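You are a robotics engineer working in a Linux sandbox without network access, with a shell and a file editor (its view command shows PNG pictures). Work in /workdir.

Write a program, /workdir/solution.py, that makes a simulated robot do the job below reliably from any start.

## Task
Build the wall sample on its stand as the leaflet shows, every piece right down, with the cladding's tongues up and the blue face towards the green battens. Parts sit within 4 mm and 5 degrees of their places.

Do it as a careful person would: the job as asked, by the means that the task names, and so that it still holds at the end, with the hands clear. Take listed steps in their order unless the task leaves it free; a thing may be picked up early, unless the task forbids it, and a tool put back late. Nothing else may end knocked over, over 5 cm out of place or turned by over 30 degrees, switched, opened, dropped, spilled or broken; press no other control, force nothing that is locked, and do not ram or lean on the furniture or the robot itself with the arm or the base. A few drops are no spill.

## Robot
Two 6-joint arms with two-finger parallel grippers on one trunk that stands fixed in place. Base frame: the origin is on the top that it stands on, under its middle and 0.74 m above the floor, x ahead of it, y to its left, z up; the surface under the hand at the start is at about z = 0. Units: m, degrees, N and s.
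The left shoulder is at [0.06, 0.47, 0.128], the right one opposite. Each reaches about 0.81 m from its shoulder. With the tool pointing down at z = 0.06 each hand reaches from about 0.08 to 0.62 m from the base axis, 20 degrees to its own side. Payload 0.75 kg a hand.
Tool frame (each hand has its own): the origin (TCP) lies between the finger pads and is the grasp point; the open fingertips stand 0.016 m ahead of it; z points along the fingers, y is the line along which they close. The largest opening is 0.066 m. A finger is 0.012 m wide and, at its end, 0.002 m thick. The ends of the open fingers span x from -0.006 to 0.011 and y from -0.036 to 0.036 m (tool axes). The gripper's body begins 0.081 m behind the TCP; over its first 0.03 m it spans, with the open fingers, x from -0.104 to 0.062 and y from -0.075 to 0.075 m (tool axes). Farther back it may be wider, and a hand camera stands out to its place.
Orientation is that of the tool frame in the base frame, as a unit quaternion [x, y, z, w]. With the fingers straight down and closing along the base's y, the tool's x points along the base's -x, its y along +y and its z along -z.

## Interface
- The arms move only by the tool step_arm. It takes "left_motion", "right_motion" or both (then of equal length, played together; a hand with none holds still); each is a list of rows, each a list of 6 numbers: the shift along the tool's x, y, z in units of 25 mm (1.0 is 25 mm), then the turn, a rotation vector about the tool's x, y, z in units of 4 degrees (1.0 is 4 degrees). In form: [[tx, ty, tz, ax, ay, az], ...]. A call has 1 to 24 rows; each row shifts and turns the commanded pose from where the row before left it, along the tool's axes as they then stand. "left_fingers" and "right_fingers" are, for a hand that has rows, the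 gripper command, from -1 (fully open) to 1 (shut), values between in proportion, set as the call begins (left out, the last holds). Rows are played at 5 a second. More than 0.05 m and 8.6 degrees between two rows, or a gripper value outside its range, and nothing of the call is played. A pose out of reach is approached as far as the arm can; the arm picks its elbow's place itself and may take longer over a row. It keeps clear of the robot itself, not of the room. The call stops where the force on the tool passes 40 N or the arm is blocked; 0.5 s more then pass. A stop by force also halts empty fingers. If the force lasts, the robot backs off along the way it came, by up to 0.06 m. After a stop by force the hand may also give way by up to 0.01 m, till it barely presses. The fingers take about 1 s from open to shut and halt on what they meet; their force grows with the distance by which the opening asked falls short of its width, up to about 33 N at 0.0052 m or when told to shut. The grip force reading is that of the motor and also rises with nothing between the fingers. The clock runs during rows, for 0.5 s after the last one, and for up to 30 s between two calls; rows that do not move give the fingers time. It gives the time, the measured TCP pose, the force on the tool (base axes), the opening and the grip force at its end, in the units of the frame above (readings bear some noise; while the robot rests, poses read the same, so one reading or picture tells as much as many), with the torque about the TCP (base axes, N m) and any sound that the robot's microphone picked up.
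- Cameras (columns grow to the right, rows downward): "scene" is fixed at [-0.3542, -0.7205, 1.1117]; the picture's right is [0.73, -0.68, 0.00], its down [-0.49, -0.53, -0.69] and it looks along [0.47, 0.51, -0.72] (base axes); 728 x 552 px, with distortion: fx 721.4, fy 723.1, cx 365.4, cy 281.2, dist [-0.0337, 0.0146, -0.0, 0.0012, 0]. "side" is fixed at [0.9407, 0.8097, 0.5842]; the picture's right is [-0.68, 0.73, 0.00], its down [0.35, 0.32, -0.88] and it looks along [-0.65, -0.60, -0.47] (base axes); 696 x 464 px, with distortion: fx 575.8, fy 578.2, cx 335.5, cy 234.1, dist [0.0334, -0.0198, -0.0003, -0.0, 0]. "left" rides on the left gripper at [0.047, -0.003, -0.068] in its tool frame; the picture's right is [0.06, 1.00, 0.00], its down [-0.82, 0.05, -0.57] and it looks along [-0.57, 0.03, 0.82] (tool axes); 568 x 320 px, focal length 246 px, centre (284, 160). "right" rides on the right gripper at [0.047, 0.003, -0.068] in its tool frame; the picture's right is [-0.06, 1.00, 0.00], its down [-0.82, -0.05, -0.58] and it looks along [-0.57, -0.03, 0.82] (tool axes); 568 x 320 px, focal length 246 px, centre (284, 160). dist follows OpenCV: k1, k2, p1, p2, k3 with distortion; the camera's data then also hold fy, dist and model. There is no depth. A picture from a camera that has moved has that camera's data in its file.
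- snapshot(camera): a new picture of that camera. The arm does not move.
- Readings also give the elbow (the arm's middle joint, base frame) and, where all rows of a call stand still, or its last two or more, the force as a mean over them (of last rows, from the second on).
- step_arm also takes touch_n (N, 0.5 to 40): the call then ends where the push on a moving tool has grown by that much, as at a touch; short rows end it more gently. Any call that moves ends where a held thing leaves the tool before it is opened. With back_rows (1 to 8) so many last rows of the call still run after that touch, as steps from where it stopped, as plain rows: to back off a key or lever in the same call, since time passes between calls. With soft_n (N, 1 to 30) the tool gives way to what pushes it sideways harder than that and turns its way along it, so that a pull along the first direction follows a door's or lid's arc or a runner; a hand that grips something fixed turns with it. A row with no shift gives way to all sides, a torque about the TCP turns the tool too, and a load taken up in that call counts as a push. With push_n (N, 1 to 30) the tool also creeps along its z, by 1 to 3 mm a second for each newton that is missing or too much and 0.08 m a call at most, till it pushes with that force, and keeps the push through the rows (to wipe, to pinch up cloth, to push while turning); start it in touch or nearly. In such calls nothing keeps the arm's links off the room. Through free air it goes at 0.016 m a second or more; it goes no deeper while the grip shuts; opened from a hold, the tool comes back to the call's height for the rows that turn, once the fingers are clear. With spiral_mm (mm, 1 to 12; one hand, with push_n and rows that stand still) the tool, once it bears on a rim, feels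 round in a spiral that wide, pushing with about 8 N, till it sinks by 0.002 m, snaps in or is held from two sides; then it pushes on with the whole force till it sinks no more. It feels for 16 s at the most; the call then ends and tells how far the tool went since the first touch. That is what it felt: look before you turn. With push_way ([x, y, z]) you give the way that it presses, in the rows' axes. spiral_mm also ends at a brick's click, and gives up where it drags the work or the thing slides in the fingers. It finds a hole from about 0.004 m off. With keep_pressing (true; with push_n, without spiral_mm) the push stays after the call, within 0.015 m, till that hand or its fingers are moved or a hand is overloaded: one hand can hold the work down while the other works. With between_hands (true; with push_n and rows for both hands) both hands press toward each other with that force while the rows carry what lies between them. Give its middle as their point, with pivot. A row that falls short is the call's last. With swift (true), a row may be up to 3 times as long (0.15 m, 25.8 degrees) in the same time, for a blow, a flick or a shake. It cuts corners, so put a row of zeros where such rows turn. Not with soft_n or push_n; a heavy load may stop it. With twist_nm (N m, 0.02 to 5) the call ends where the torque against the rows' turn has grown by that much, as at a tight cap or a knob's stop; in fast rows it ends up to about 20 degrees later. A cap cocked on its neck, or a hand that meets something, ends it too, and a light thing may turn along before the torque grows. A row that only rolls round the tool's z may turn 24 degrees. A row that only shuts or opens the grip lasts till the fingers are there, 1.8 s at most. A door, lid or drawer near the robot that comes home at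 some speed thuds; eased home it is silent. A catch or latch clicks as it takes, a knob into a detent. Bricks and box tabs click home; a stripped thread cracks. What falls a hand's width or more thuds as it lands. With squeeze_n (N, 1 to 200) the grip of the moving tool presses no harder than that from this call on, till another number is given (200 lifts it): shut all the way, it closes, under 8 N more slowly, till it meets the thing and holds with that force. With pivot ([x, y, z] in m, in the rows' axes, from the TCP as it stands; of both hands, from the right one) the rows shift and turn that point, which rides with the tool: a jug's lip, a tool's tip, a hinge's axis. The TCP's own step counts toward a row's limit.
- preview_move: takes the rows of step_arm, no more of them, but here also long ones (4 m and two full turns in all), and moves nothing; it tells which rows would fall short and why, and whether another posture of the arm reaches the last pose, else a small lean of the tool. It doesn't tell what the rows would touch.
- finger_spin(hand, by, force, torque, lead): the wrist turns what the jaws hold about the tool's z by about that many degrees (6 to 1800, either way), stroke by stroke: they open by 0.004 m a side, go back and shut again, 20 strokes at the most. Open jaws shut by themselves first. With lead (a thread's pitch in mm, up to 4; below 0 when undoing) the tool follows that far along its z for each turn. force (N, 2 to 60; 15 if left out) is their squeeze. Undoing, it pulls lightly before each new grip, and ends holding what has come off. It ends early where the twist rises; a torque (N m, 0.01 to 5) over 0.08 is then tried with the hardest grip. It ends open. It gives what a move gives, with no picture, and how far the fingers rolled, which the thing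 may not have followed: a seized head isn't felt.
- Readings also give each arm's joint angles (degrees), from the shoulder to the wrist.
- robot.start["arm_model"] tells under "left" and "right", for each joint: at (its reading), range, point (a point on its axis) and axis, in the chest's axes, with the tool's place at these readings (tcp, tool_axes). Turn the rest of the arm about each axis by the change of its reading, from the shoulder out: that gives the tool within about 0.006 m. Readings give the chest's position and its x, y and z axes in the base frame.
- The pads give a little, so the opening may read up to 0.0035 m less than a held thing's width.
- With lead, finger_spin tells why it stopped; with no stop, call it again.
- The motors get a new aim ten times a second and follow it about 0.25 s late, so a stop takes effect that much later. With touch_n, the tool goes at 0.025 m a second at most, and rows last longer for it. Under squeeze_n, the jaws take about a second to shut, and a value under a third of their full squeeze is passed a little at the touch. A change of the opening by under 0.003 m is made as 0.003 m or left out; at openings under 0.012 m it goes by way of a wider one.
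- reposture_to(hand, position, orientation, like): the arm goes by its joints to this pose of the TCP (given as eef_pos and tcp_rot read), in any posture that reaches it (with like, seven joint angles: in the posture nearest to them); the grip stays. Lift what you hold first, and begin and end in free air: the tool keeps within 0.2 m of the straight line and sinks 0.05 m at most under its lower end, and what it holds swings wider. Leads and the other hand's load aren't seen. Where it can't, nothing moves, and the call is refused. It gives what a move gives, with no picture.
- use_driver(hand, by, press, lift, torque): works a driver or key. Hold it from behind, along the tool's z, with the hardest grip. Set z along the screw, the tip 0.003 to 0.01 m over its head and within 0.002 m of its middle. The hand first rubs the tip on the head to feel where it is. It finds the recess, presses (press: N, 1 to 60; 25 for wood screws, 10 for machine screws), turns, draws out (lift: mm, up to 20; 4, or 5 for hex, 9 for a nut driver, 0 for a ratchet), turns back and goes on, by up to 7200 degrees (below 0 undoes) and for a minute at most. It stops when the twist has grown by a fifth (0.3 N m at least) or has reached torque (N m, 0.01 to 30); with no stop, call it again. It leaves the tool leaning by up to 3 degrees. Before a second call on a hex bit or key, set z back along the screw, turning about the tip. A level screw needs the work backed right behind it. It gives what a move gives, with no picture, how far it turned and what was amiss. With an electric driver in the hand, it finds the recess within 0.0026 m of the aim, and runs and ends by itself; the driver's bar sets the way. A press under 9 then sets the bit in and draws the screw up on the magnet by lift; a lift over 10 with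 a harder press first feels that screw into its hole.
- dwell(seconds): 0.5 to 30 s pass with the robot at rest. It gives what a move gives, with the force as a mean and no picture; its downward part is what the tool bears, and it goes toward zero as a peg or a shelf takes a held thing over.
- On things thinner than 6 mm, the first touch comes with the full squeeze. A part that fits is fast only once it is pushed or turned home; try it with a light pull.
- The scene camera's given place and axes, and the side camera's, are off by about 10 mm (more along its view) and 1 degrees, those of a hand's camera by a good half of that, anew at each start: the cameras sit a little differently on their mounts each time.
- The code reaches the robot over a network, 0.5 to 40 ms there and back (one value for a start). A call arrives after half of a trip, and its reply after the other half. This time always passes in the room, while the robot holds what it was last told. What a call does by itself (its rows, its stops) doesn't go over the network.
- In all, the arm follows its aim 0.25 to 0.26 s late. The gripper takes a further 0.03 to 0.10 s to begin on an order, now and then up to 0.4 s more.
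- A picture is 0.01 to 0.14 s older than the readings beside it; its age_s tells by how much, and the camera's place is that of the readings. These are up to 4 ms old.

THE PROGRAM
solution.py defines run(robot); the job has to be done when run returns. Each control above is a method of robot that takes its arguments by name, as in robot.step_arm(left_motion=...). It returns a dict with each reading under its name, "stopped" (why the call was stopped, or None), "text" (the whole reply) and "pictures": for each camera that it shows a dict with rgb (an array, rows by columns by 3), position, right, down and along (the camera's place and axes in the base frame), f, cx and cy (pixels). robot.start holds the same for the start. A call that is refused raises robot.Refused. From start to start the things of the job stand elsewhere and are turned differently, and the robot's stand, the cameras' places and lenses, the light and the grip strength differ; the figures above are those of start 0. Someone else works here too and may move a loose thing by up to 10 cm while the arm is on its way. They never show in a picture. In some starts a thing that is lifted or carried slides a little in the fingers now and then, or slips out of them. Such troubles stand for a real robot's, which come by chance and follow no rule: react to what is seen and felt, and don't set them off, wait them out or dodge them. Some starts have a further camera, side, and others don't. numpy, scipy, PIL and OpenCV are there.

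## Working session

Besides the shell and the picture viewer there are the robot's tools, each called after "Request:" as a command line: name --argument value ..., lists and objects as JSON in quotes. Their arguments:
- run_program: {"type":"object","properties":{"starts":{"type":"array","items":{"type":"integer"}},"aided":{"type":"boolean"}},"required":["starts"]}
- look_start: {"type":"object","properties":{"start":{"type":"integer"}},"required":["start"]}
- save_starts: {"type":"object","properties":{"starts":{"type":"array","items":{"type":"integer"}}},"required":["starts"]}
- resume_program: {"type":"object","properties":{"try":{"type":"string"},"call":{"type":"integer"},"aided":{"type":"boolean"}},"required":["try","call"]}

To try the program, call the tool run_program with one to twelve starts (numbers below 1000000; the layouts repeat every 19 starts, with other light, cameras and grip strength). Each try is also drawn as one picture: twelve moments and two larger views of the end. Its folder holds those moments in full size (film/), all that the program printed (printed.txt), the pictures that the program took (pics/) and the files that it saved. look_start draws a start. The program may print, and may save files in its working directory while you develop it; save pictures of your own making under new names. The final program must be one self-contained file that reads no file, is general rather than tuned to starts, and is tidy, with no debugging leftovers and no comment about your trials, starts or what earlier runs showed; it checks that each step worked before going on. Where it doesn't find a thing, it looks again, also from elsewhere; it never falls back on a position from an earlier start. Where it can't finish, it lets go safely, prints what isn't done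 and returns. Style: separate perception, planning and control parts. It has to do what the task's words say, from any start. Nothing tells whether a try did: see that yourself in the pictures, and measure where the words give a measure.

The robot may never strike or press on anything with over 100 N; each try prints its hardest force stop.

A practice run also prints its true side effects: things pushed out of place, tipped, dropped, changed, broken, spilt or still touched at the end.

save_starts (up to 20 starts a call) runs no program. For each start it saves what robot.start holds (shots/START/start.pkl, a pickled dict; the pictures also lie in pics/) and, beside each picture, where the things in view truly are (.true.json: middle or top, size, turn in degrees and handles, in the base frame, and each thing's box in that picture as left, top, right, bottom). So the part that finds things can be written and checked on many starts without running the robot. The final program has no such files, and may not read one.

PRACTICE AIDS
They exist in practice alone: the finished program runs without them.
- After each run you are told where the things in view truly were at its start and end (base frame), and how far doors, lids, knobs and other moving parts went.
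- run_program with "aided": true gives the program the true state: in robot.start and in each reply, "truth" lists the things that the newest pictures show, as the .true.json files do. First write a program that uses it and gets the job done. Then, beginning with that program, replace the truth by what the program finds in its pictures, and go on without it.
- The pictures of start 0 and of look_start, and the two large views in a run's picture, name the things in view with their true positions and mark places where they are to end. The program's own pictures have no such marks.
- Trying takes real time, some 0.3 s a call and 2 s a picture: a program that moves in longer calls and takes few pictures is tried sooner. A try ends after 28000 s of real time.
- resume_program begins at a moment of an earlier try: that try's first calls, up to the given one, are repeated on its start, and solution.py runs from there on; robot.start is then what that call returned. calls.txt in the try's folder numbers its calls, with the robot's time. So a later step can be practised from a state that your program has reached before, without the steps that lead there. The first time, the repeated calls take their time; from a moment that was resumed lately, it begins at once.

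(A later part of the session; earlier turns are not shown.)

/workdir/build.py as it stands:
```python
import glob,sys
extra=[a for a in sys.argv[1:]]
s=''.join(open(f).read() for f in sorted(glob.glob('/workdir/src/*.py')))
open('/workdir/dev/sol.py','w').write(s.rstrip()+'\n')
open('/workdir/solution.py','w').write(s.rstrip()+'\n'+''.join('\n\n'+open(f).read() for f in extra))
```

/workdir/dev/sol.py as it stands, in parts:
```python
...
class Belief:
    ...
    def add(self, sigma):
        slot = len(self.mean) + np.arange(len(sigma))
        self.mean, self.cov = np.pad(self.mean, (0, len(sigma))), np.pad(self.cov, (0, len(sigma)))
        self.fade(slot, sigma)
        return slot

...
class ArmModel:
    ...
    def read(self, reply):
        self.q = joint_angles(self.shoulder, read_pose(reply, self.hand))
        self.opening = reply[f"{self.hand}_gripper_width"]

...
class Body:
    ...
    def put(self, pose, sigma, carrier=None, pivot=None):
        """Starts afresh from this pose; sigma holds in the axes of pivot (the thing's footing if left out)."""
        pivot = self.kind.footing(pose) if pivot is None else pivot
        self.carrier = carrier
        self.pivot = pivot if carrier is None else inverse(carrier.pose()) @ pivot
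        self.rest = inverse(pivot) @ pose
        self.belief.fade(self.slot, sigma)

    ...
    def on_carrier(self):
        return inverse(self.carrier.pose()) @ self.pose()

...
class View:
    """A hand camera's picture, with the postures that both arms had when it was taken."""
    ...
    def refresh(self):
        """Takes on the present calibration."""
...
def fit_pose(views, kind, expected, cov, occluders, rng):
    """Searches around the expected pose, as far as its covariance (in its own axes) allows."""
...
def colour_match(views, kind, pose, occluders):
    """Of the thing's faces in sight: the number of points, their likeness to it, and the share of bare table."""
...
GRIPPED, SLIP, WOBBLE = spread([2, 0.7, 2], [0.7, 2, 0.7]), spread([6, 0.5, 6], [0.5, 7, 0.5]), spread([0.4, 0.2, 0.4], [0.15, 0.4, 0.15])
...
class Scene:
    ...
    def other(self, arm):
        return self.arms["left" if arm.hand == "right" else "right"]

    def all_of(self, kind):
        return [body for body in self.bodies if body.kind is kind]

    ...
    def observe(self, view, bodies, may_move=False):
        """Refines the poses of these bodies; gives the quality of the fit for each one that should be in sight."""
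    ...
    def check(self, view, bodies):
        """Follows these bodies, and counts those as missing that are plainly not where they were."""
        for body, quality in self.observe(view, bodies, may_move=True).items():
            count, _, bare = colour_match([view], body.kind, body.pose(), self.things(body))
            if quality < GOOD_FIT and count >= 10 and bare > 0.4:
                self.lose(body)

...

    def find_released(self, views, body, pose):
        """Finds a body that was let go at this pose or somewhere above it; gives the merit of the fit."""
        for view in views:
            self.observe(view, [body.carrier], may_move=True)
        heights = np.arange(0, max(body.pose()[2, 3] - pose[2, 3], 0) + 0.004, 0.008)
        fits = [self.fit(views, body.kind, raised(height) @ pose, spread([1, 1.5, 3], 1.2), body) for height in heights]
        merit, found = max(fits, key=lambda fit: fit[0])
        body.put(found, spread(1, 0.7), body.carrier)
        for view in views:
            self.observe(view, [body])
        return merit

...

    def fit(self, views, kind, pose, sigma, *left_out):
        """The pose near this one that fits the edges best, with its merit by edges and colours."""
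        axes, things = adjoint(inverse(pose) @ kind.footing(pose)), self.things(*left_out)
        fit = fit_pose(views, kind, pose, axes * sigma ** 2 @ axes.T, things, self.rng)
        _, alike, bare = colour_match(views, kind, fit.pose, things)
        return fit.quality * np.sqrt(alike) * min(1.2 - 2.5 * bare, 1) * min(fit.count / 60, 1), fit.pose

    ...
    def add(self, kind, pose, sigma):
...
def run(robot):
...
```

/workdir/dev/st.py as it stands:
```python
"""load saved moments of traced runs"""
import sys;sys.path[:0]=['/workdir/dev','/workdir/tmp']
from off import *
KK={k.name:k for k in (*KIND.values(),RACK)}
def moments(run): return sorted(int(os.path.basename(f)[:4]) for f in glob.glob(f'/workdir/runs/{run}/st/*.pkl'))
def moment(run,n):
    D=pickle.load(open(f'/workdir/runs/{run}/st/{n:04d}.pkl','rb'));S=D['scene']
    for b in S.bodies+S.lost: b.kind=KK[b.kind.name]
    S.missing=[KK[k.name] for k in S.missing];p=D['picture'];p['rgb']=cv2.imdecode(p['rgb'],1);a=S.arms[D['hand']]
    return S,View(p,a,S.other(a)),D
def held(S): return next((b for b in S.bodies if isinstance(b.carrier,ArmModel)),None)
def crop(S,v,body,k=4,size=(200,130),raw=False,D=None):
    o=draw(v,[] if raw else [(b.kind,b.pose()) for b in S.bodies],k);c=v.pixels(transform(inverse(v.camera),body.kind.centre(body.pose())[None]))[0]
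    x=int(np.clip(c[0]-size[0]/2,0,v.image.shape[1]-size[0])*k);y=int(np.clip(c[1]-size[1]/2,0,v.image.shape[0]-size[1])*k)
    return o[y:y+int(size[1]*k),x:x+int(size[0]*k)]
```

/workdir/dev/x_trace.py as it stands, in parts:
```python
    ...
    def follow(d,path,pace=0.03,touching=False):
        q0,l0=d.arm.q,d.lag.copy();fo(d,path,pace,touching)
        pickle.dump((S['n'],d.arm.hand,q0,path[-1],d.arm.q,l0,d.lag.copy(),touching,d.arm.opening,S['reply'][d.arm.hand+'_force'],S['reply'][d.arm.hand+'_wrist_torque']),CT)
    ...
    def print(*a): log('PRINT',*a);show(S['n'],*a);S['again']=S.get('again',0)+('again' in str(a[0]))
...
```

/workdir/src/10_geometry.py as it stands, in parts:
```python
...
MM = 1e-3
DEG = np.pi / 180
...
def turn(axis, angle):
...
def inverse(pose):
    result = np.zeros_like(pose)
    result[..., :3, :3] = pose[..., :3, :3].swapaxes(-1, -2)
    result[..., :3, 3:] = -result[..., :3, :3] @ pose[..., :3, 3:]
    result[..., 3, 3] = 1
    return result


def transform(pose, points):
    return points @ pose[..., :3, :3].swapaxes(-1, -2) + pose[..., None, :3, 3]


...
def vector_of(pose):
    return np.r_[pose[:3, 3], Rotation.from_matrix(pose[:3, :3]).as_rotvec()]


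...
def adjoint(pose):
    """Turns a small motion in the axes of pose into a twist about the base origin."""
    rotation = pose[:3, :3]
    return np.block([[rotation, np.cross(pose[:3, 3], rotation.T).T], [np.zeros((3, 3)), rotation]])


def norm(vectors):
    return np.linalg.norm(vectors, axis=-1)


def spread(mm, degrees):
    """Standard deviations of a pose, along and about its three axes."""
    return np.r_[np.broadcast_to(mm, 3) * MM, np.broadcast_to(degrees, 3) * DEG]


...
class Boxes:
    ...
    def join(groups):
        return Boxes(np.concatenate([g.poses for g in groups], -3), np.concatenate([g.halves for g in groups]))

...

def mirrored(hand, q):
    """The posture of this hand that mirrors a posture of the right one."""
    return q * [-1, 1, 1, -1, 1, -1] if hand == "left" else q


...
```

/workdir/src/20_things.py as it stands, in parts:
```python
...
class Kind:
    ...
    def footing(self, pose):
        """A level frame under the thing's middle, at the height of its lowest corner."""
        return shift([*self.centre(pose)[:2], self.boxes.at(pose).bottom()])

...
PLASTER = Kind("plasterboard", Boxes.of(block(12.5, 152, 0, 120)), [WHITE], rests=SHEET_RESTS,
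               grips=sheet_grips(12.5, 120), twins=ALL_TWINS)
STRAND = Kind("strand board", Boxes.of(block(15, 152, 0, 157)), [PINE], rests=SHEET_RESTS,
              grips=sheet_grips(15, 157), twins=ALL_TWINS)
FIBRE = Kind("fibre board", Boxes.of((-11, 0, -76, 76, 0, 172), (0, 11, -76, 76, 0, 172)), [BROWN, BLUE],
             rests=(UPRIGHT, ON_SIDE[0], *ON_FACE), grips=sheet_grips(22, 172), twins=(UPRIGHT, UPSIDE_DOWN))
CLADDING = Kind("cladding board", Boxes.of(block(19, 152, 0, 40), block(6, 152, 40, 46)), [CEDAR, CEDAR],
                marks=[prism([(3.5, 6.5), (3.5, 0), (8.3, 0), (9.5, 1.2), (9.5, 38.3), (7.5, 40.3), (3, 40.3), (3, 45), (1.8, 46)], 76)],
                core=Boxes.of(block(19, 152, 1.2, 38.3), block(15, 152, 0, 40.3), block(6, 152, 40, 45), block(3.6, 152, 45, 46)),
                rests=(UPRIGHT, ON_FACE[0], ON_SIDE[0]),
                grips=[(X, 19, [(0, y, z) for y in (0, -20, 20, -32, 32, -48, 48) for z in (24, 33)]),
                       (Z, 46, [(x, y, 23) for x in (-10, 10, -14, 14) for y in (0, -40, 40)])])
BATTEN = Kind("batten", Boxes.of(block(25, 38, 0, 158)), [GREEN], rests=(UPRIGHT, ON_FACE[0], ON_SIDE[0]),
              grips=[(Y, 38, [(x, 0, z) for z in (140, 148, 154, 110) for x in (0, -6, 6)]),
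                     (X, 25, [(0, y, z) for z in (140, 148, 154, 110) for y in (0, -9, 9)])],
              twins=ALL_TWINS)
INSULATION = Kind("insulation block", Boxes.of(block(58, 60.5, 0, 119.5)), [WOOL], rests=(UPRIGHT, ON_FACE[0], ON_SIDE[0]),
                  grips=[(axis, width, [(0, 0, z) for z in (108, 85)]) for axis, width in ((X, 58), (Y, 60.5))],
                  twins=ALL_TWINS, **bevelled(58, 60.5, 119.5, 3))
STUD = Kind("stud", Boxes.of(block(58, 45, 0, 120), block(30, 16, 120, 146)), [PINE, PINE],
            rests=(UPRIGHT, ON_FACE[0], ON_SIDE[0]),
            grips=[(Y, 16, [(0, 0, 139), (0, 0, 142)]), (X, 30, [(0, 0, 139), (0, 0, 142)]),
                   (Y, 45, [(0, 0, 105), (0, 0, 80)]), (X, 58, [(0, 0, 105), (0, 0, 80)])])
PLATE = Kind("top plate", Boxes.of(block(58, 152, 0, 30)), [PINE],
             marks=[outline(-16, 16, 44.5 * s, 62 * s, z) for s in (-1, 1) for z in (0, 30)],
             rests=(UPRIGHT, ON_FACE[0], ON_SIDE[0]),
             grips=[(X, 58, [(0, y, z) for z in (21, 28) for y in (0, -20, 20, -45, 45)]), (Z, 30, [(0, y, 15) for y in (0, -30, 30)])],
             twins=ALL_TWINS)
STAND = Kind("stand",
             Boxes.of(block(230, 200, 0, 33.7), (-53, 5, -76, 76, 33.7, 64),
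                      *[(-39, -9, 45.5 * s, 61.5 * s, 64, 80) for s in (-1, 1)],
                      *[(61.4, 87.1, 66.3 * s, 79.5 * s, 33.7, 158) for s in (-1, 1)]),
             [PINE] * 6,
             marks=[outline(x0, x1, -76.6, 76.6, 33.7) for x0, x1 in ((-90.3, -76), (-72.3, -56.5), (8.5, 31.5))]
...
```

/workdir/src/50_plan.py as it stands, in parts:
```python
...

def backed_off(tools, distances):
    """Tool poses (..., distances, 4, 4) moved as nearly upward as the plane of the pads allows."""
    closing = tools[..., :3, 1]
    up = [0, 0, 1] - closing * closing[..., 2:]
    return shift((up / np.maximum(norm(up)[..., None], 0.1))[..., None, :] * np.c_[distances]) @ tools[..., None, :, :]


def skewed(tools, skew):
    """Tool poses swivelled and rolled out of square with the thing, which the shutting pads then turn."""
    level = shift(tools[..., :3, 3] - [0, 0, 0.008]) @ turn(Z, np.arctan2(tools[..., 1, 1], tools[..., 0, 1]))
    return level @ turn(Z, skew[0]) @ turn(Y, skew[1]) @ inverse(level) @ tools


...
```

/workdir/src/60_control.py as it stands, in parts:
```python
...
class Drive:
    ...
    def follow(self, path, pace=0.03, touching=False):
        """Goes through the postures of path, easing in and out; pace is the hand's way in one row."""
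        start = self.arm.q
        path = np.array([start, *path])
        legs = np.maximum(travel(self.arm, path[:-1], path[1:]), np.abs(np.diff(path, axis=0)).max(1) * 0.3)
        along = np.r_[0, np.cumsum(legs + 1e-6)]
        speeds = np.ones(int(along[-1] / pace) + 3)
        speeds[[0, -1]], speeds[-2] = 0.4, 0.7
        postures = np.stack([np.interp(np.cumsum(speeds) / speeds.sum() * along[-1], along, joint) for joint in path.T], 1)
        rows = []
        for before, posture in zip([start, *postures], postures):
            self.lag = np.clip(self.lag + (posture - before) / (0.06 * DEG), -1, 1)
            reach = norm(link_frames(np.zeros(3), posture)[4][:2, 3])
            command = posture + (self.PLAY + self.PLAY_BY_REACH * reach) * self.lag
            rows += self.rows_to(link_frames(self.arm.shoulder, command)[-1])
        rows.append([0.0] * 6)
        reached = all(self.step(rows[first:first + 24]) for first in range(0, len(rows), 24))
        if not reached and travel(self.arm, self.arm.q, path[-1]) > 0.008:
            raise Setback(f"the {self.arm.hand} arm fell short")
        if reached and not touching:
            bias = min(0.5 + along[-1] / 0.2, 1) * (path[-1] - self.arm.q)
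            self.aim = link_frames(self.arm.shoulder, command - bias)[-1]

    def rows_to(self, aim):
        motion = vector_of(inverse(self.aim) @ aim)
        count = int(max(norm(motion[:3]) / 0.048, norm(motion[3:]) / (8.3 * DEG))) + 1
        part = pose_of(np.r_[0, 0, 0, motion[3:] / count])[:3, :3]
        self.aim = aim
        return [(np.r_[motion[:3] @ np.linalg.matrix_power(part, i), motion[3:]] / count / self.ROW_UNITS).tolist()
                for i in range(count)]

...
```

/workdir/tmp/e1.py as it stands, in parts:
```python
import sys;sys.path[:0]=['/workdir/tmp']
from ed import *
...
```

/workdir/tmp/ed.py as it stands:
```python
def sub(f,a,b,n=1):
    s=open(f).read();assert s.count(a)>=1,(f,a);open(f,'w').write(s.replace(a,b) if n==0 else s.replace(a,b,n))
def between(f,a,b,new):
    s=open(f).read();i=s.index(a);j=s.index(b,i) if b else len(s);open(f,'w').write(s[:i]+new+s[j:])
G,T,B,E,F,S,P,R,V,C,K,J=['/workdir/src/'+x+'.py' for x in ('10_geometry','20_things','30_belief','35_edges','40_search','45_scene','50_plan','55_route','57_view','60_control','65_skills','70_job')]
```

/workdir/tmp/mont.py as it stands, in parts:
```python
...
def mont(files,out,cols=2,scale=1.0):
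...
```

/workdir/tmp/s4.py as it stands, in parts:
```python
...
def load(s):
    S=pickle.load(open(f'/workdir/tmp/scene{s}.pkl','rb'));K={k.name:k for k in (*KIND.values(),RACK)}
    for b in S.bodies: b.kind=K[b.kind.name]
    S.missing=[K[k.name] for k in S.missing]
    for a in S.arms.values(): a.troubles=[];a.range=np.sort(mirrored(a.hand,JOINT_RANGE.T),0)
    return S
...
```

```bash
cd /workdir; sed -n '425,524p' runs/018_start19/trace.txt | cut -c1-150
```

```text
 327 1041    see l claddi n150 q 0.27 d [0. 0. 0. 0. 0. 0.] err[-1.1  0.1 -8.4] yaw0.4 tilt 0.2/28
 327 1041  find_released -> merit 0.22 off [ 0.1 -0.1 24.6 -0.1  0.1  0.4] err[-1.1  0.1 -8.4] yaw0.4 tilt 0.2/28
 327 1041 seat -> False
 327 1048 next_move -> cladding board left w19 lean30 cost24 at[ 216.7 -122.7   33.3] grasp[  0. -20.  33.] 
 327 1048 take 
 328 1055  fingers -> 35.0 reads 35.0 force 0.0
 329 1058  follow -> l  n1 e[ 0.1  0.7 -0.3] dq[ 1  0  2 -2  0 -1] F[ 0 -1 -4] q[-68   7  88 -19  90  62]
 330 1060  follow -> l  n1 e[-1.   0.2 -1.8] dq[-2  2 -1  3  3 -1] F[-4 14 -5] q[-74  26  56 -14  71  26]
 331 1063  follow -> l  n1 e[ 1.1 -0.6 -1.1] dq[ 2  3 -3 -3  1  3] F[ 0 -2  4] q[-72  36  66 -12  47  24]
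 332 1065   see l stud   n16 q 0.70/0.71 d [ 1.2  0.4 -0.2  0.1 -0.1  0.1] err[ 0.5  1.5 -0.2] yaw-0.7 tilt 0.2/0
 332 1065   see l top pl n40 q 0.75/0.76 d [ 1.2  0.6 -0.7  0.1 -0.   0.1] err[1.6 1.6 1.4] yaw-0.2 tilt 0.3/0
 332 1065   see l claddi n162 q 0.47/0.48 d [ 0.4  1.9 -0.4  0.7  0.   0.2] err[1.  1.3 1.1] yaw0.6 tilt 0.5/0
 333 1068  follow -> l  n2 e[-0.5 -0.2  0.5] dq[-1  1 -2  3  3 -2] F[1 0 3]
 334 1070   see l claddi n178 q 0.55/0.56 d [-0.2 -0.1  0.1 -0.1  0.2 -0.2] err[1.1 1.3 1. ] yaw0.4 tilt 0.5/0
 335 1072  follow -> lT n1 e[ 0.6 -0.   0.6] dq[ 0 -1  1  3 -2 -4] F[ 0 -2  4]
 336 1073  follow -> lT n1 e[-0.3 -0.4 -1. ] dq[-1  2 -3  1  2 -4] F[-2  3  3]
 337 1075  follow -> lT n1 e[-0.5 -0.4  0.3] dq[-1  1 -4  3  4 -6] F[ 0 -1  4]
 338 1077  follow -> lT n1 e[-0.3 -1.5  0.5] dq[-1  3 -8  6  7 -9] F[ 0 -2  4]
 339 1080   see l claddi n186 q 0.59/0.58 d [ 0.2 -0.7  0.5  0.1 -0.2 -0.1] err[1.  1.8 1.1] yaw0.4 tilt 0.6/0
 340 1082  fingers -> 0.0 reads 18.0 force 25.2
 340 1082  grip -> slid [ 0.5  0.  -0.5 -0.  -0.1  0. ]
 340 1082  back_off 
 341 1085   follow -> lT n1 e[ 0.3 -0.4 -2.4] dq[ 0  4 -2 -1  0  2] F[ 1 -2 -7]
 342 1088   follow -> l  n4 e[ 0.2  0.5 -3.4] dq[ 0  2  3  2 -3 -1] F[ 0 -1 -7]
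 343 1090   see l claddi n148 q 0.57/0.58 d [ 0.6 -0.1 -0.2 -0.1  0.1  0.5] err[1.3 1.  1.4] yaw0.1 tilt 0.9/0
 343 1090 insert 
 344 1096  follow -> l  n1 e[-0.2  0.2  1.4] dq[ 0 -2  1 -1 -2  0] F[ 1 -4 -4] q[-72  24  64 -18  56  26]
 345 1101  follow -> l  n1 e[-0.9  2.   1.4] dq[-1 -8  6  0 -5  4] F[ 3 -8  2] q[-74 -19 117 -13  52  28]
 345 1101  post_observer 
 346 1102   fingers -> 66.0 reads 66.0 force 0.1
 348 1117   follow -> r  n1 e[ 1.8 -0.8 -7.6] dq[  1   6   0 -12   1   0] F[-2 -6  1] q[57  6 94 51 68 41]
 349 1118   see l stand  n35 q 0.76/0.79 d [-0.4  0.2 -0.2 -0.   0.   0. ] 
 349 1119   see l claddi n142 q 0.52/0.53 d [ 0.2 -0.4 -0.  -0.1  0.  -0. ] err[0.1 0.8 0.8] yaw-0.3 tilt 0.7/1
 350 1120   see r stand  n230 q 0.55/0.55 d [ 1.1  0.3  0.   0.  -0.1  0. ] 
 350 1120   see r claddi n116 q 0.50/0.50 d [-0.3 -1.2  0.4 -0.1 -0.2 -0.1] err[-0.1 -0.3  2.2] yaw-0.4 tilt 0.5/1
 351 1123  follow -> l  n1 e[0.5 0.5 0.6] dq[ 1 -1  0  0  0  2] F[-1  6 -4]
 352 1125  follow -> l  n2 e[-1.  -0.   0.3] dq[-2 -1  0  0  0 -5] F[ 0 -1  4]
 353 1126  follow -> l  n1 e[ 0.3 -0.2 -0.5] dq[ 3  1  0 -6  0  4] F[-1  0  4]
 354 1128   see l stand  n46 q 0.77/0.77 d [ 0.1  0.2  0.   0.  -0.  -0. ] 
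 354 1128   see l claddi n146 q 0.52/0.55 d [-0.1  0.2  0.4 -0.   0.1 -0.1] err[ 0.5 -1.3  1.9] yaw-0.0 tilt 0.3/1
 355 1130   see r stand  n212 q 0.54/0.54 d [ 0.1 -0.1  0.   0.   0.   0.1] 
 355 1130   see r claddi n117 q 0.48/0.50 d [-0.1 -0.2 -0.2 -0.1 -0.1 -0. ] err[ 0.3 -1.4  1.8] yaw-0.1 tilt 0.5/1
 356 1133  follow -> lT n1 e[-0.3  0.1  1.8] dq[ 0 -2 -2  1  2  0] F[1 2 7]
 357 1135   see r stand  n211 q 0.54/0.54 d [-0.  0.  0.  0.  0.  0.] 
 357 1135   see r claddi n111 q 0.45/0.51 d [-0.  -0.1  0.2  0.4 -0.  -0.1] err[ 0.1 -1.1  1.2] yaw-0.2 tilt 0.5/2
 358 1138  follow -> lT n1 e[0.1 1.3 1.2] dq[-1 -2 -1  6  5 -5] F[0 3 6]
 359 1141   see r stand  n208 q 0.54/0.55 d [-0.  -0.1  0.   0.   0.   0. ] 
 359 1141   see r claddi n108 q 0.23/0.48 d [ 0.6  3.   1.2  8.9 -0.6 -0.2] err[-0.2 -0.9  0.6] yaw-0.3 tilt 9.0/8
 360 1143   see l stand  n74 q 0.74/0.73 d [-0.2 -0.2 -0.  -0.   0.   0. ] 
 360 1143   see l claddi n203 q 0.56/0.57 d [-0.2  0.3  0.6 -0.9 -0.2  0.1] err[-0.2 -0.2  1.3] yaw-0.3 tilt 8.2/9
 361 1145   see r stand  n208 q 0.55/0.55 d [ 0.1  0.1 -0.   0.   0.   0. ] 
 361 1146   see r claddi n97 q 0.48/0.48 d [-0.  -0.2  0.1 -0.   0.  -0. ] err[-0.3 -0.4  1.4] yaw-0.3 tilt 8.1/9
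 362 1148  follow -> lT n2 e[-0.3 -1.2 -0.7] dq[-2  3 -2  3  0 -3] F[ 1  0 -6]
 363 1151  follow -> l  n1 e[ 0.2 -1.   0.5] dq[-1  3 -5  3  4 -3] F[ 0  7 -4]
 364 1152  follow -> l  n1 e[-0.5  0.  -0.3] dq[-1  0  0  0  0  1] F[ 0 -9  2]
 365 1154   see l stand  n69 q 0.72/0.72 d [ 0.3  0.1  0.1  0.  -0.  -0.1] 
 365 1154   see l claddi n206 q 0.59/0.60 d [ 0.  -0.  -0.1  0.1  0.   0.1] err[ 0.1 -0.6  0.4] yaw-0.0 tilt 0.1/1
 366 1156   see r stand  n214 q 0.54/0.55 d [-0.  0.  0.  0.  0.  0.] 
 366 1156   see r claddi n115 q 0.49/0.49 d [-0.1 -0.5  0.3 -0.1  0.   0. ] err[ 0.  -1.   0.7] yaw0.0 tilt 0.1/1
 367 1159  follow -> lT n1 e[-0.1 -0.   1.4] dq[ 1 -2 -1 -2  0  0] F[-1  0  6]
 368 1162   see r stand  n211 q 0.54/0.54 d [0.1 0.  0.  0.  0.  0. ] 
 368 1162   see r claddi n109 q 0.47/0.49 d [ 0.1  0.1  0.2  0.3  0.  -0.1] err[-0.  -1.4  0.8] yaw-0.1 tilt 0.5/1
 369 1165  follow -> lT n1 e[-0.1  1.1  1.6] dq[ 0 -3  0  2  2 -5] F[0 3 7]
 370 1166   see r stand  n209 q 0.55/0.55 d [0.  0.1 0.  0.  0.  0. ] 
 370 1166   see r claddi n103 q 0.24/0.51 d [ 0.4  1.3  1.3  6.  -0.2 -0.5] err[-0.1 -1.6  0.2] yaw-0.3 tilt 6.3/7
 371 1168   see l stand  n85 q 0.73/0.75 d [ 0.2 -0.4 -0.2 -0.  -0.  -0.1] 
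 371 1168   see l claddi n209 q 0.65/0.65 d [-0.1  0.4 -0.2  0.4  0.   0.1] err[-0.3 -1.   0.3] yaw-0.2 tilt 6.7/7
 372 1170   see r stand  n209 q 0.54/0.55 d [-0.   0.1  0.   0.   0.   0. ] 
 372 1171   see r claddi n94 q 0.50/0.49 d [ 0.1  0.   0.1 -0.1 -0.1 -0. ] err[-0.3 -1.1  0.4] yaw-0.2 tilt 6.6/7
 373 1173  follow -> lT n2 e[ 0.3 -0.   0.2] dq[-1  0  0  3  0 -4] F[ 2 -1 -6]
 373 1173  insert raised Setback('the left arm does not reach')
 373 1173 PRINT Trying the cladding board again: the left arm does not reach.
 373 1173 recover 
 373 1173  back_off 
 374 1175   follow -> lT n1 e[ 0.4 -0.1 -2.7] dq[ 1  1  4  0 -5  0] F[ 1 -1 -6]
 375 1177   follow raised Setback('the left arm stopped: out of reach')
 375 1177   back_off raised Setback('the left arm stopped: out of reach')
 375 1177  PRINT Freeing the left hand again: the left arm stopped: out of reach.
 375 1177  back_off 
 376 1178   follow raised Setback('the left arm stopped: out of reach')
 376 1178   back_off raised Setback('the left arm stopped: out of reach')
 376 1178  PRINT Freeing the left hand again: the left arm stopped: out of reach.
 376 1178  back_off 
 377 1179   follow raised Setback('the left arm stopped: out of reach')
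 377 1179   back_off raised Setback('the left arm stopped: out of reach')
 377 1179  PRINT Freeing the left hand again: the left arm stopped: out of reach.
 377 1179  back_off 
 378 1180   follow raised Setback('the left arm stopped: out of reach')
 378 1180   back_off raised Setback('the left arm stopped: out of reach')
 378 1180  PRINT Freeing the left hand again: the left arm stopped: out of reach.
 378 1180  recover raised Unfinished('the cladding board could not be set down')
 378 1180 PRINT Not done, as the cladding board could not be set down. Still to be fitted: cladding board, cladding board, cladding board, batten, bat
 379 1181 follow raised Setback('the left arm stopped: out of reach')
 379 1181 descend raised Setback('the left arm stopped: out of reach')
 379 1181 let_go 
 380 1183  fingers -> 34.0 reads 34.1 force 0.0
 380 1183 back_off 
 381 1183  follow raised Setback('the left arm stopped: out of reach')
 381 1183  back_off raised Setback('the left arm stopped: out of reach')
 382 1189 follow -> r  n1 e[-2.9 -1.6 -3.1] dq[-23   1   6  11   7 -15] F[ 3 -2  5] q[-22 -35  96   1 116  -1]
```

```bash
cd /workdir; cat > tmp/e2.py <<'E'
import sys;sys.path[:0]=['/workdir/tmp']
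from ed import *
s=open(P).read();i=s.index('def backed_off');j=s.index('def skewed');fn=s[i:j];open(P,'w').write(s[:i]+s[j:])
sub(G,'def mirrored(hand',fn+'def mirrored(hand')
sub(C,'''            rows += self.rows_to(''','''            command[0] = np.clip(command[0], *self.arm.range[:, 0])
            rows += self.rows_to(''')
sub(S,'''    def fit(self, views, kind, pose, sigma, *left_out):
        """The pose near this one that fits the edges best, with its merit by edges and colours."""
        axes, things = adjoint(inverse(pose) @ kind.footing(pose)), self.things(*left_out)
''','''    def fit(self, views, kind, pose, sigma, *left_out, pivot=None):
        """The pose near this one that fits the edges best, with its merit by edges and colours."""
        axes, things = adjoint(inverse(pose) @ (kind.footing(pose) if pivot is None else pivot)), self.things(*left_out)
''')
sub(S,'''    def find_released(''','''    def find_held(self, views, body):
        """Allows for a held body having slid down or swung in the fingers by more than tracking can follow."""
        tool = body.carrier.pose()
        slid = backed_off(tool, [0, -0.014, -0.028])[:, None] @ turn(Y, np.array([0, -13, 13, -26, 26]) * DEG)
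        fits = [self.fit(views, body.kind, pose, SLIP + WOBBLE, body, pivot=tool) for pose in slid.reshape(-1, 4, 4) @ body.on_carrier()]
        merit, pose = max(fits, key=lambda fit: fit[0])
        if merit > max(fits[0][0] + 0.07, 0.3):
            body.put(pose, GRIPPED, body.carrier, tool)

    def find_released(''')
E
python3 tmp/e2.py; python3 build.py dev/x_trace.py; cat tmp/slides.py; python3 tmp/slides.py 018 | cut -c1-170 | head -60; grep -n "def colour_match" -A14 src/40_search.py
```

```text
import sys,re,glob,numpy as np
for f in sorted(glob.glob(f'runs/{sys.argv[1]}_*/trace.txt')):
    s=f.split('/')[1];held=False;out=[];touch=False
    for l in open(f):
        w=l.split()
        if len(w)<3 or not w[0].isdigit(): continue
        if w[2]=='next_move' and len(w)>5: kind=w[4][:6];hand=[x for x in w if x in('left','right')][0][0];g=re.search(r'grasp\[(.*?)\]',l).group(1).split()
        if w[2]=='grip': held=True;touch=False;n0=int(w[0])
        if w[2]=='let_go': held=False
        if w[2]=='follow' and w[4].endswith('T') and int(w[0])>n0+2 if held else False: touch=True
        if 'left the tool' in l and w[2]=='STOPPED': out.append(f'{w[0]} {kind} OUT')
        if held and not touch and w[2]=='see' and w[3]==hand and w[4]==kind[:len(w[4])]:
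            d=np.array(re.search(r' d \[(.*?)\]',l).group(1).split(),float)
            if np.linalg.norm(d[:3])>3.5 or np.abs(d[3:]).max()>2.5: out.append(f'{w[0]}(+{int(w[0])-n0}) {kind} g{",".join(g)} {d.round().astype(int)}'.replace('  ',' '))
    print(s,'; '.join(out))
018_start19 
018_start20 475(+16) batten g-6.,0.,154. [-12  0  4  0  5  0]
018_start21 89(+12) plaste g0.,0.,106. [ 0 -4 0 -2 0 0]; 96(+19) plaste g0.,0.,106. [0 3 3 2 0 0]; 157(+10) strand g0.,0.,150. [ 0 11 -1 4 0 0]; 169(+22) strand g0.,0.,15
018_start25 447(+11) batten g-6.,0.,154. [ 5 1 -1 0 -2 0]; 498(+19) fibre g0.,0.,165. [ 0 -3 3 -1 0 0]; 562(+17) insula g0.,0.,108. [-4 0 -7 0 1 0]; 568(+23) insula g0.,0
018_start27 199(+19) strand g0.,0.,150. [ 1 -4 4 -1 0 0]; 309 claddi OUT; 384 claddi OUT; 657(+16) batten g-6.,0.,154. [-7 1 0 0 3 0]; 669(+28) batten g-6.,0.,154. [-8 -1
018_start29 90(+16) plaste g0.,0.,113. [ 1 -1 3 -1 0 0]; 302(+3) claddi g0.,0.,33. [ 0 -1 -9 -3 0 1]; 431(+3) batten g-6.,0.,140. [ 2 1 -4 0 2 0]; 440(+12) batten g-6.,0.
018_start30 166(+12) strand g0.,0.,143. [ 0 13 -6 4 0 0]; 426(+11) batten g0.,0.,154. [ 0 5 -2 1 0 0]; 433(+18) batten g0.,0.,154. [ 2 -1 -3 0 -1 0]; 499(+20) batten g-6.
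018_start32 86(+12) plaste g0.,0.,113. [-1 -4 3 -2 0 0]; 182(+7) strand g0.,0.,135. [ 0 -16 -5 -6  0  0]; 526(+11) batten g-6.,0.,140. [-2 -2 -2 -1 0 0]; 533(+18) batten 
018_start33 
018_start34 93(+17) plaste g0.,0.,106. [0 1 4 0 0 0]; 144(+11) strand g0.,0.,150. [ 0 -1 -7 -1 0 0]; 215(+13) claddi g0.,-32.,33. [ 1 4 -2 0 0 0]; 320(+9) claddi g0.,0.,3
018_start36 86(+10) plaste g0.,0.,106. [ 3 -4 -2 -2 -1 0]; 573(+11) batten g-6.,0.,154. [-10  0 -1  0  4  0]; 831 fibre OUT
018_start37 111 plaste OUT; 157(+12) plaste g0.,0.,113. [-2 0 -4 -1 0 -1]; 164(+19) plaste g0.,0.,113. [ 0 -3 3 -2 0 0]; 996(+10) fibre g0.,0.,165. [ 1 1 -4 0 0 0]; 1120(
33:def colour_match(views, kind, pose, occluders):
34-    """Of the thing's faces in sight: the number of points, their likeness to it, and the share of bare table."""
35-    points, colours = transform(pose, kind.skin), kind.skin_colours
36-    solid = Boxes.join([occluders, kind.boxes.at(pose)])
37-    sampled = [view.shades_at(points, solid) for view in views]
38-    shade = np.concatenate([shade - view.arm.table_shade for view, (shade, _) in zip(views, sampled)])
39-    colours = np.concatenate([colours[seen] for _, seen in sampled])
40-    alike, count = likeness(shade, colours), max(len(shade), 1)
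41-    return len(shade), alike.sum() / count, np.maximum(likeness(shade, TABLE) - alike, 0).sum() / count
42-
43-
44-class Volume:
45-    """For cells in layers over the table: how the pixels that they fall on look, as a mean over views."""
46-
47-    def __init__(self, views):
```

```bash
cd /workdir; cat > tmp/held.py <<'E'
import sys;sys.path[:0]=['/workdir/dev']
from st import *
import re
np.set_printoptions(suppress=True,precision=0,linewidth=200)
NAME={STAND:'sample stand',PLASTER:'plasterboard piece',STRAND:'strand board piece',FIBRE:'fibre board piece',BATTEN:'treated batten',STUD:'tenoned stud',INSULATION:'insulation block',PLATE:'top plate',CLADDING:'cladding board'}
def err(S,b,truth):
    T=[t for t in truth if t['name']==NAME[b.kind]]
    if not T: return np.nan
    c=transform(b.pose(),np.array([[0,0,b.kind.height/2]]))[0];return min(norm(c-t['centre']) for t in T)/MM
def work(run):
    M=moments(run);out=[];done=set();n=0;T=0
    for m in M:
        if m in done: continue
        D=pickle.load(open(f'/workdir/runs/{run}/st/{m:04d}.pkl','rb'));b=held(D['scene'])
        if b is None or b.carrier.hand!=D['hand']: continue
        S,v,D=moment(run,m);b=held(S);V=[v];truth=list(D['truth'])
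        if m+1 in M:
            D2=pickle.load(open(f'/workdir/runs/{run}/st/{m+1:04d}.pkl','rb'));p=D2['picture'];p['rgb']=cv2.imdecode(p['rgb'],1);a=S.arms[D2['hand']]
            V.append(View(p,a,S.other(a)));truth+=D2['truth'];done.add(m+1)
        for v in V: S.check(v,S.all_of(STAND))
        for v in V: v.refresh()
        keep=pickle.dumps((S.belief.mean,S.belief.cov,b.pivot,b.rest))
        q0=[S.observe(v,[b],True).get(b,np.nan) for v in V];p0=b.pose();e0=err(S,b,truth)
        S.belief.mean,S.belief.cov,b.pivot,b.rest=pickle.loads(keep)
        for v in V: v.refresh()
        t=time.process_time();S.find_held(V,b);T+=time.process_time()-t;n+=1
        q1=[S.observe(v,[b],True).get(b,np.nan) for v in V];e1=err(S,b,truth);d=vector_of(inverse(p0)@b.pose())/spread(1,1)
        if norm(d[:3])>3 or norm(d[3:])>2 or e1>9 : out.append(f'{run[4:]} {m} {b.kind.name[:6]} q{(np.array(q0)*100)}->{np.array(q1)*100} err {e0:.0f}->{e1:.0f} d{d}')
    return '\n'.join(out)+f'\n{run} n{n} t{T/max(n,1):.2f}'
if __name__=='__main__':
    from multiprocessing import Pool
    for o in Pool(2).imap(work,sys.argv[1:]): print(o,flush=True)
E
timeout 560 python3 tmp/held.py 018_start29 018_start21 018_start36 018_start37 018_start27 018_start34
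```

```text
start29 431 batten q[44.]->[69.] err 25->2 d[ -5.  -1. -26.  -0.   3.   0.]
start29 440 batten q[53. 79.]->[61. 85.] err 33->2 d[ -1.  -1. -33.  -0.   1.   0.]
start29 855 stud q[51. 48.]->[48. 44.] err 3->1 d[ 3. -1.  2. -1. -2. -0.]
start29 1040 top pl q[59. 42.]->[82. 75.] err 11->2 d[ 0. 12. -0. -0.  0. -0.]
start29 1046 top pl q[60. 42.]->[60. 42.] err 13->13 d[ 0. -0. -0. -0. -0.  0.]
start29 1052 top pl q[58. 48.]->[58. 49.] err 12->12 d[-0.  0. -0. -0.  0. -0.]
018_start29 n92 t0.96
start21 394 claddi q[48. 62.]->[41. 58.] err 3->10 d[-3.  6.  6.  0.  2.  1.]
start21 833 insula q[4.]->[49.] err 17->4 d[16.  1. -5.  0. -2. -2.]
start21 887 insula q[73. 46.]->[73. 46.] err 12->12 d[ 0. -0. -0. -0.  0.  0.]
start21 922 insula q[62. 71.]->[60. 63.] err 4->6 d[ 4. -5. -4. -3. -2.  0.]
start21 1114 stud q[47. 49.]->[46. 51.] err 4->3 d[ 1. -0. -4. -0. -1. -1.]
start21 1120 stud q[58. 62.]->[52. 60.] err 10->5 d[ 0.  1. -7.  1. -0. -0.]
start21 1123 stud q[59. 62.]->[59. 62.] err 10->10 d[-0.  0. -0.  0. -0.  0.]
018_start21 n102 t0.92
start36 167 strand q[nan 61.]->[nan 61.] err 13->13 d[ 0. -0.  0. -0. -0.  0.]
start36 174 strand q[82. 52.]->[82. 52.] err 12->12 d[ 0. -0. -0. -0.  0. -0.]
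start36 178 strand q[83. 55.]->[83. 55.] err 12->12 d[ 0.  0.  0.  0. -0. -0.]
start36 189 strand q[69. 65.]->[69. 65.] err 10->10 d[-0. -0. -0.  0.  0.  0.]
start36 347 claddi q[58.]->[59.] err 14->14 d[-0.  0.  0.  0.  0. -0.]
start36 565 batten q[84.]->[84.] err 11->11 d[ 0. -0. -0. -0.  0. -0.]
start36 614 batten q[74.]->[74.] err 10->10 d[ 0. -0. -0. -0. -0.  0.]
018_start36 n85 t0.65
start37 1135 insula q[75. 65.]->[73. nan] err 6->27 d[ 60.  -2.  20.  -1. -34.   1.]
018_start37 n135 t0.72
start27 688 batten q[78. 79.]->[78. 81.] err 6->7 d[ 3. -2.  0. -1. -1. -0.]
start27 933 insula q[62.]->[62.] err 11->11 d[-0. -0. -0.  0.  0. -0.]
start27 965 insula q[63. 71.]->[69. nan] err 7->22 d[ 39.  -1.   6.   0. -23.  -0.]
start27 1175 stud q[66.]->[67.] err 9->10 d[ 0.  0.  0.  0. -0. -0.]
018_start27 n105 t0.63
start34 633 insula q[67.]->[65.] err 13->4 d[ -6.   0. -10.   0.   4.   0.]
018_start34 n79 t0.70
```

```bash
cd /workdir; cat > tmp/held2.py <<'E'
import sys;sys.path[:0]=['/workdir/dev','/workdir/tmp']
from st import *
np.set_printoptions(suppress=True,precision=0,linewidth=200)
ims=[]
for run,m in (('018_start37',1135),('018_start27',965),('018_start21',394),('018_start29',1040),('018_start34',633)):
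    M=moments(run);S,v,D=moment(run,m);b=held(S);V=[v]
    if m+1 in M:
        D2=pickle.load(open(f'/workdir/runs/{run}/st/{m+1:04d}.pkl','rb'));p=D2['picture'];p['rgb']=cv2.imdecode(p['rgb'],1);a=S.arms[D2['hand']];V.append(View(p,a,S.other(a)))
    for v in V: S.check(v,S.all_of(STAND))
    for v in V: v.refresh()
    tool=b.carrier.pose();slid=backed_off(tool,[0,-.014,-.028])[:,None]@turn(Y,np.array([0,-13,13,-26,26])*DEG);R=[]
    for pose in slid.reshape(-1,4,4)@b.on_carrier():
        ax=adjoint(inverse(pose)@tool);f=fit_pose(V,b.kind,pose,ax*(SLIP+WOBBLE)**2@ax.T,S.things(b),S.rng);n,al,ba=colour_match(V,b.kind,f.pose,S.things(b))
        R.append((f.quality*np.sqrt(al)*min(1.2-2.5*ba,1)*min(f.count/60,1),f.quality,f.count,n,al,ba,f.pose))
    print(run,m)
    for r in [R[0]]+sorted(R,key=lambda r:-r[0])[:2]: print('  %.2f q%.2f n%d | n%d al%.2f bare%.2f'%r[:6],vector_of(inverse(tool)@r[6]@inverse(b.pose())@tool)/spread(1,1))
    if len(ims)<6: ims+=[crop(S,v,b,2,(300,200)) for v in V]
mont(ims,'tmp/a.png',2)
E
python3 tmp/held2.py
```

```text
018_start37 1135
  0.50 q0.67 n178 | n20 al0.57 bare0.00 [ 4.  0. -4.  0. -4.  0.]
  0.55 q0.59 n115 | n10 al0.89 bare0.00 [ -4.  -0.   4.   0. -28.   0.]
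  0.50 q0.67 n178 | n20 al0.57 bare0.00 [ 4.  0. -4.  0. -4.  0.]
018_start27 965
  0.49 q0.65 n79 | n29 al0.56 bare0.00 [-0.  0. -1. -0. -0. -0.]
  0.55 q0.67 n107 | n18 al0.69 bare0.00 [  3.  -0.   1.   0. -23.   0.]
  0.50 q0.56 n114 | n16 al0.77 bare0.00 [  5.  -0.  -1.  -0. -20.   0.]
018_start21 394
  0.42 q0.49 n263 | n47 al0.72 bare0.00 [-3.  1.  1. -1.  1.  1.]
  0.42 q0.49 n263 | n47 al0.72 bare0.00 [-3.  1.  1. -1.  1.  1.]
  0.41 q0.48 n271 | n43 al0.72 bare0.00 [-0.  1.  0.  1.  3.  0.]
018_start29 1040
  0.38 q0.47 n103 | n25 al0.66 bare0.00 [-6.  0.  0. -0.  3.  0.]
  0.64 q0.77 n95 | n21 al0.69 bare0.00 [ 9.  0.  5. -0.  4.  0.]
  0.40 q0.50 n100 | n25 al0.65 bare0.00 [-2.  0.  1. -0.  4.  0.]
018_start34 633
  0.31 q0.67 n70 | n12 al0.22 bare0.01 [-5. -1. -6.  0.  0. -0.]
  0.60 q0.64 n66 | n11 al0.86 bare0.00 [ 2. -1.  2. -0.  4. -0.]
  0.59 q0.64 n66 | n11 al0.86 bare0.00 [ 2. -1.  1.  0.  4. -0.]
```

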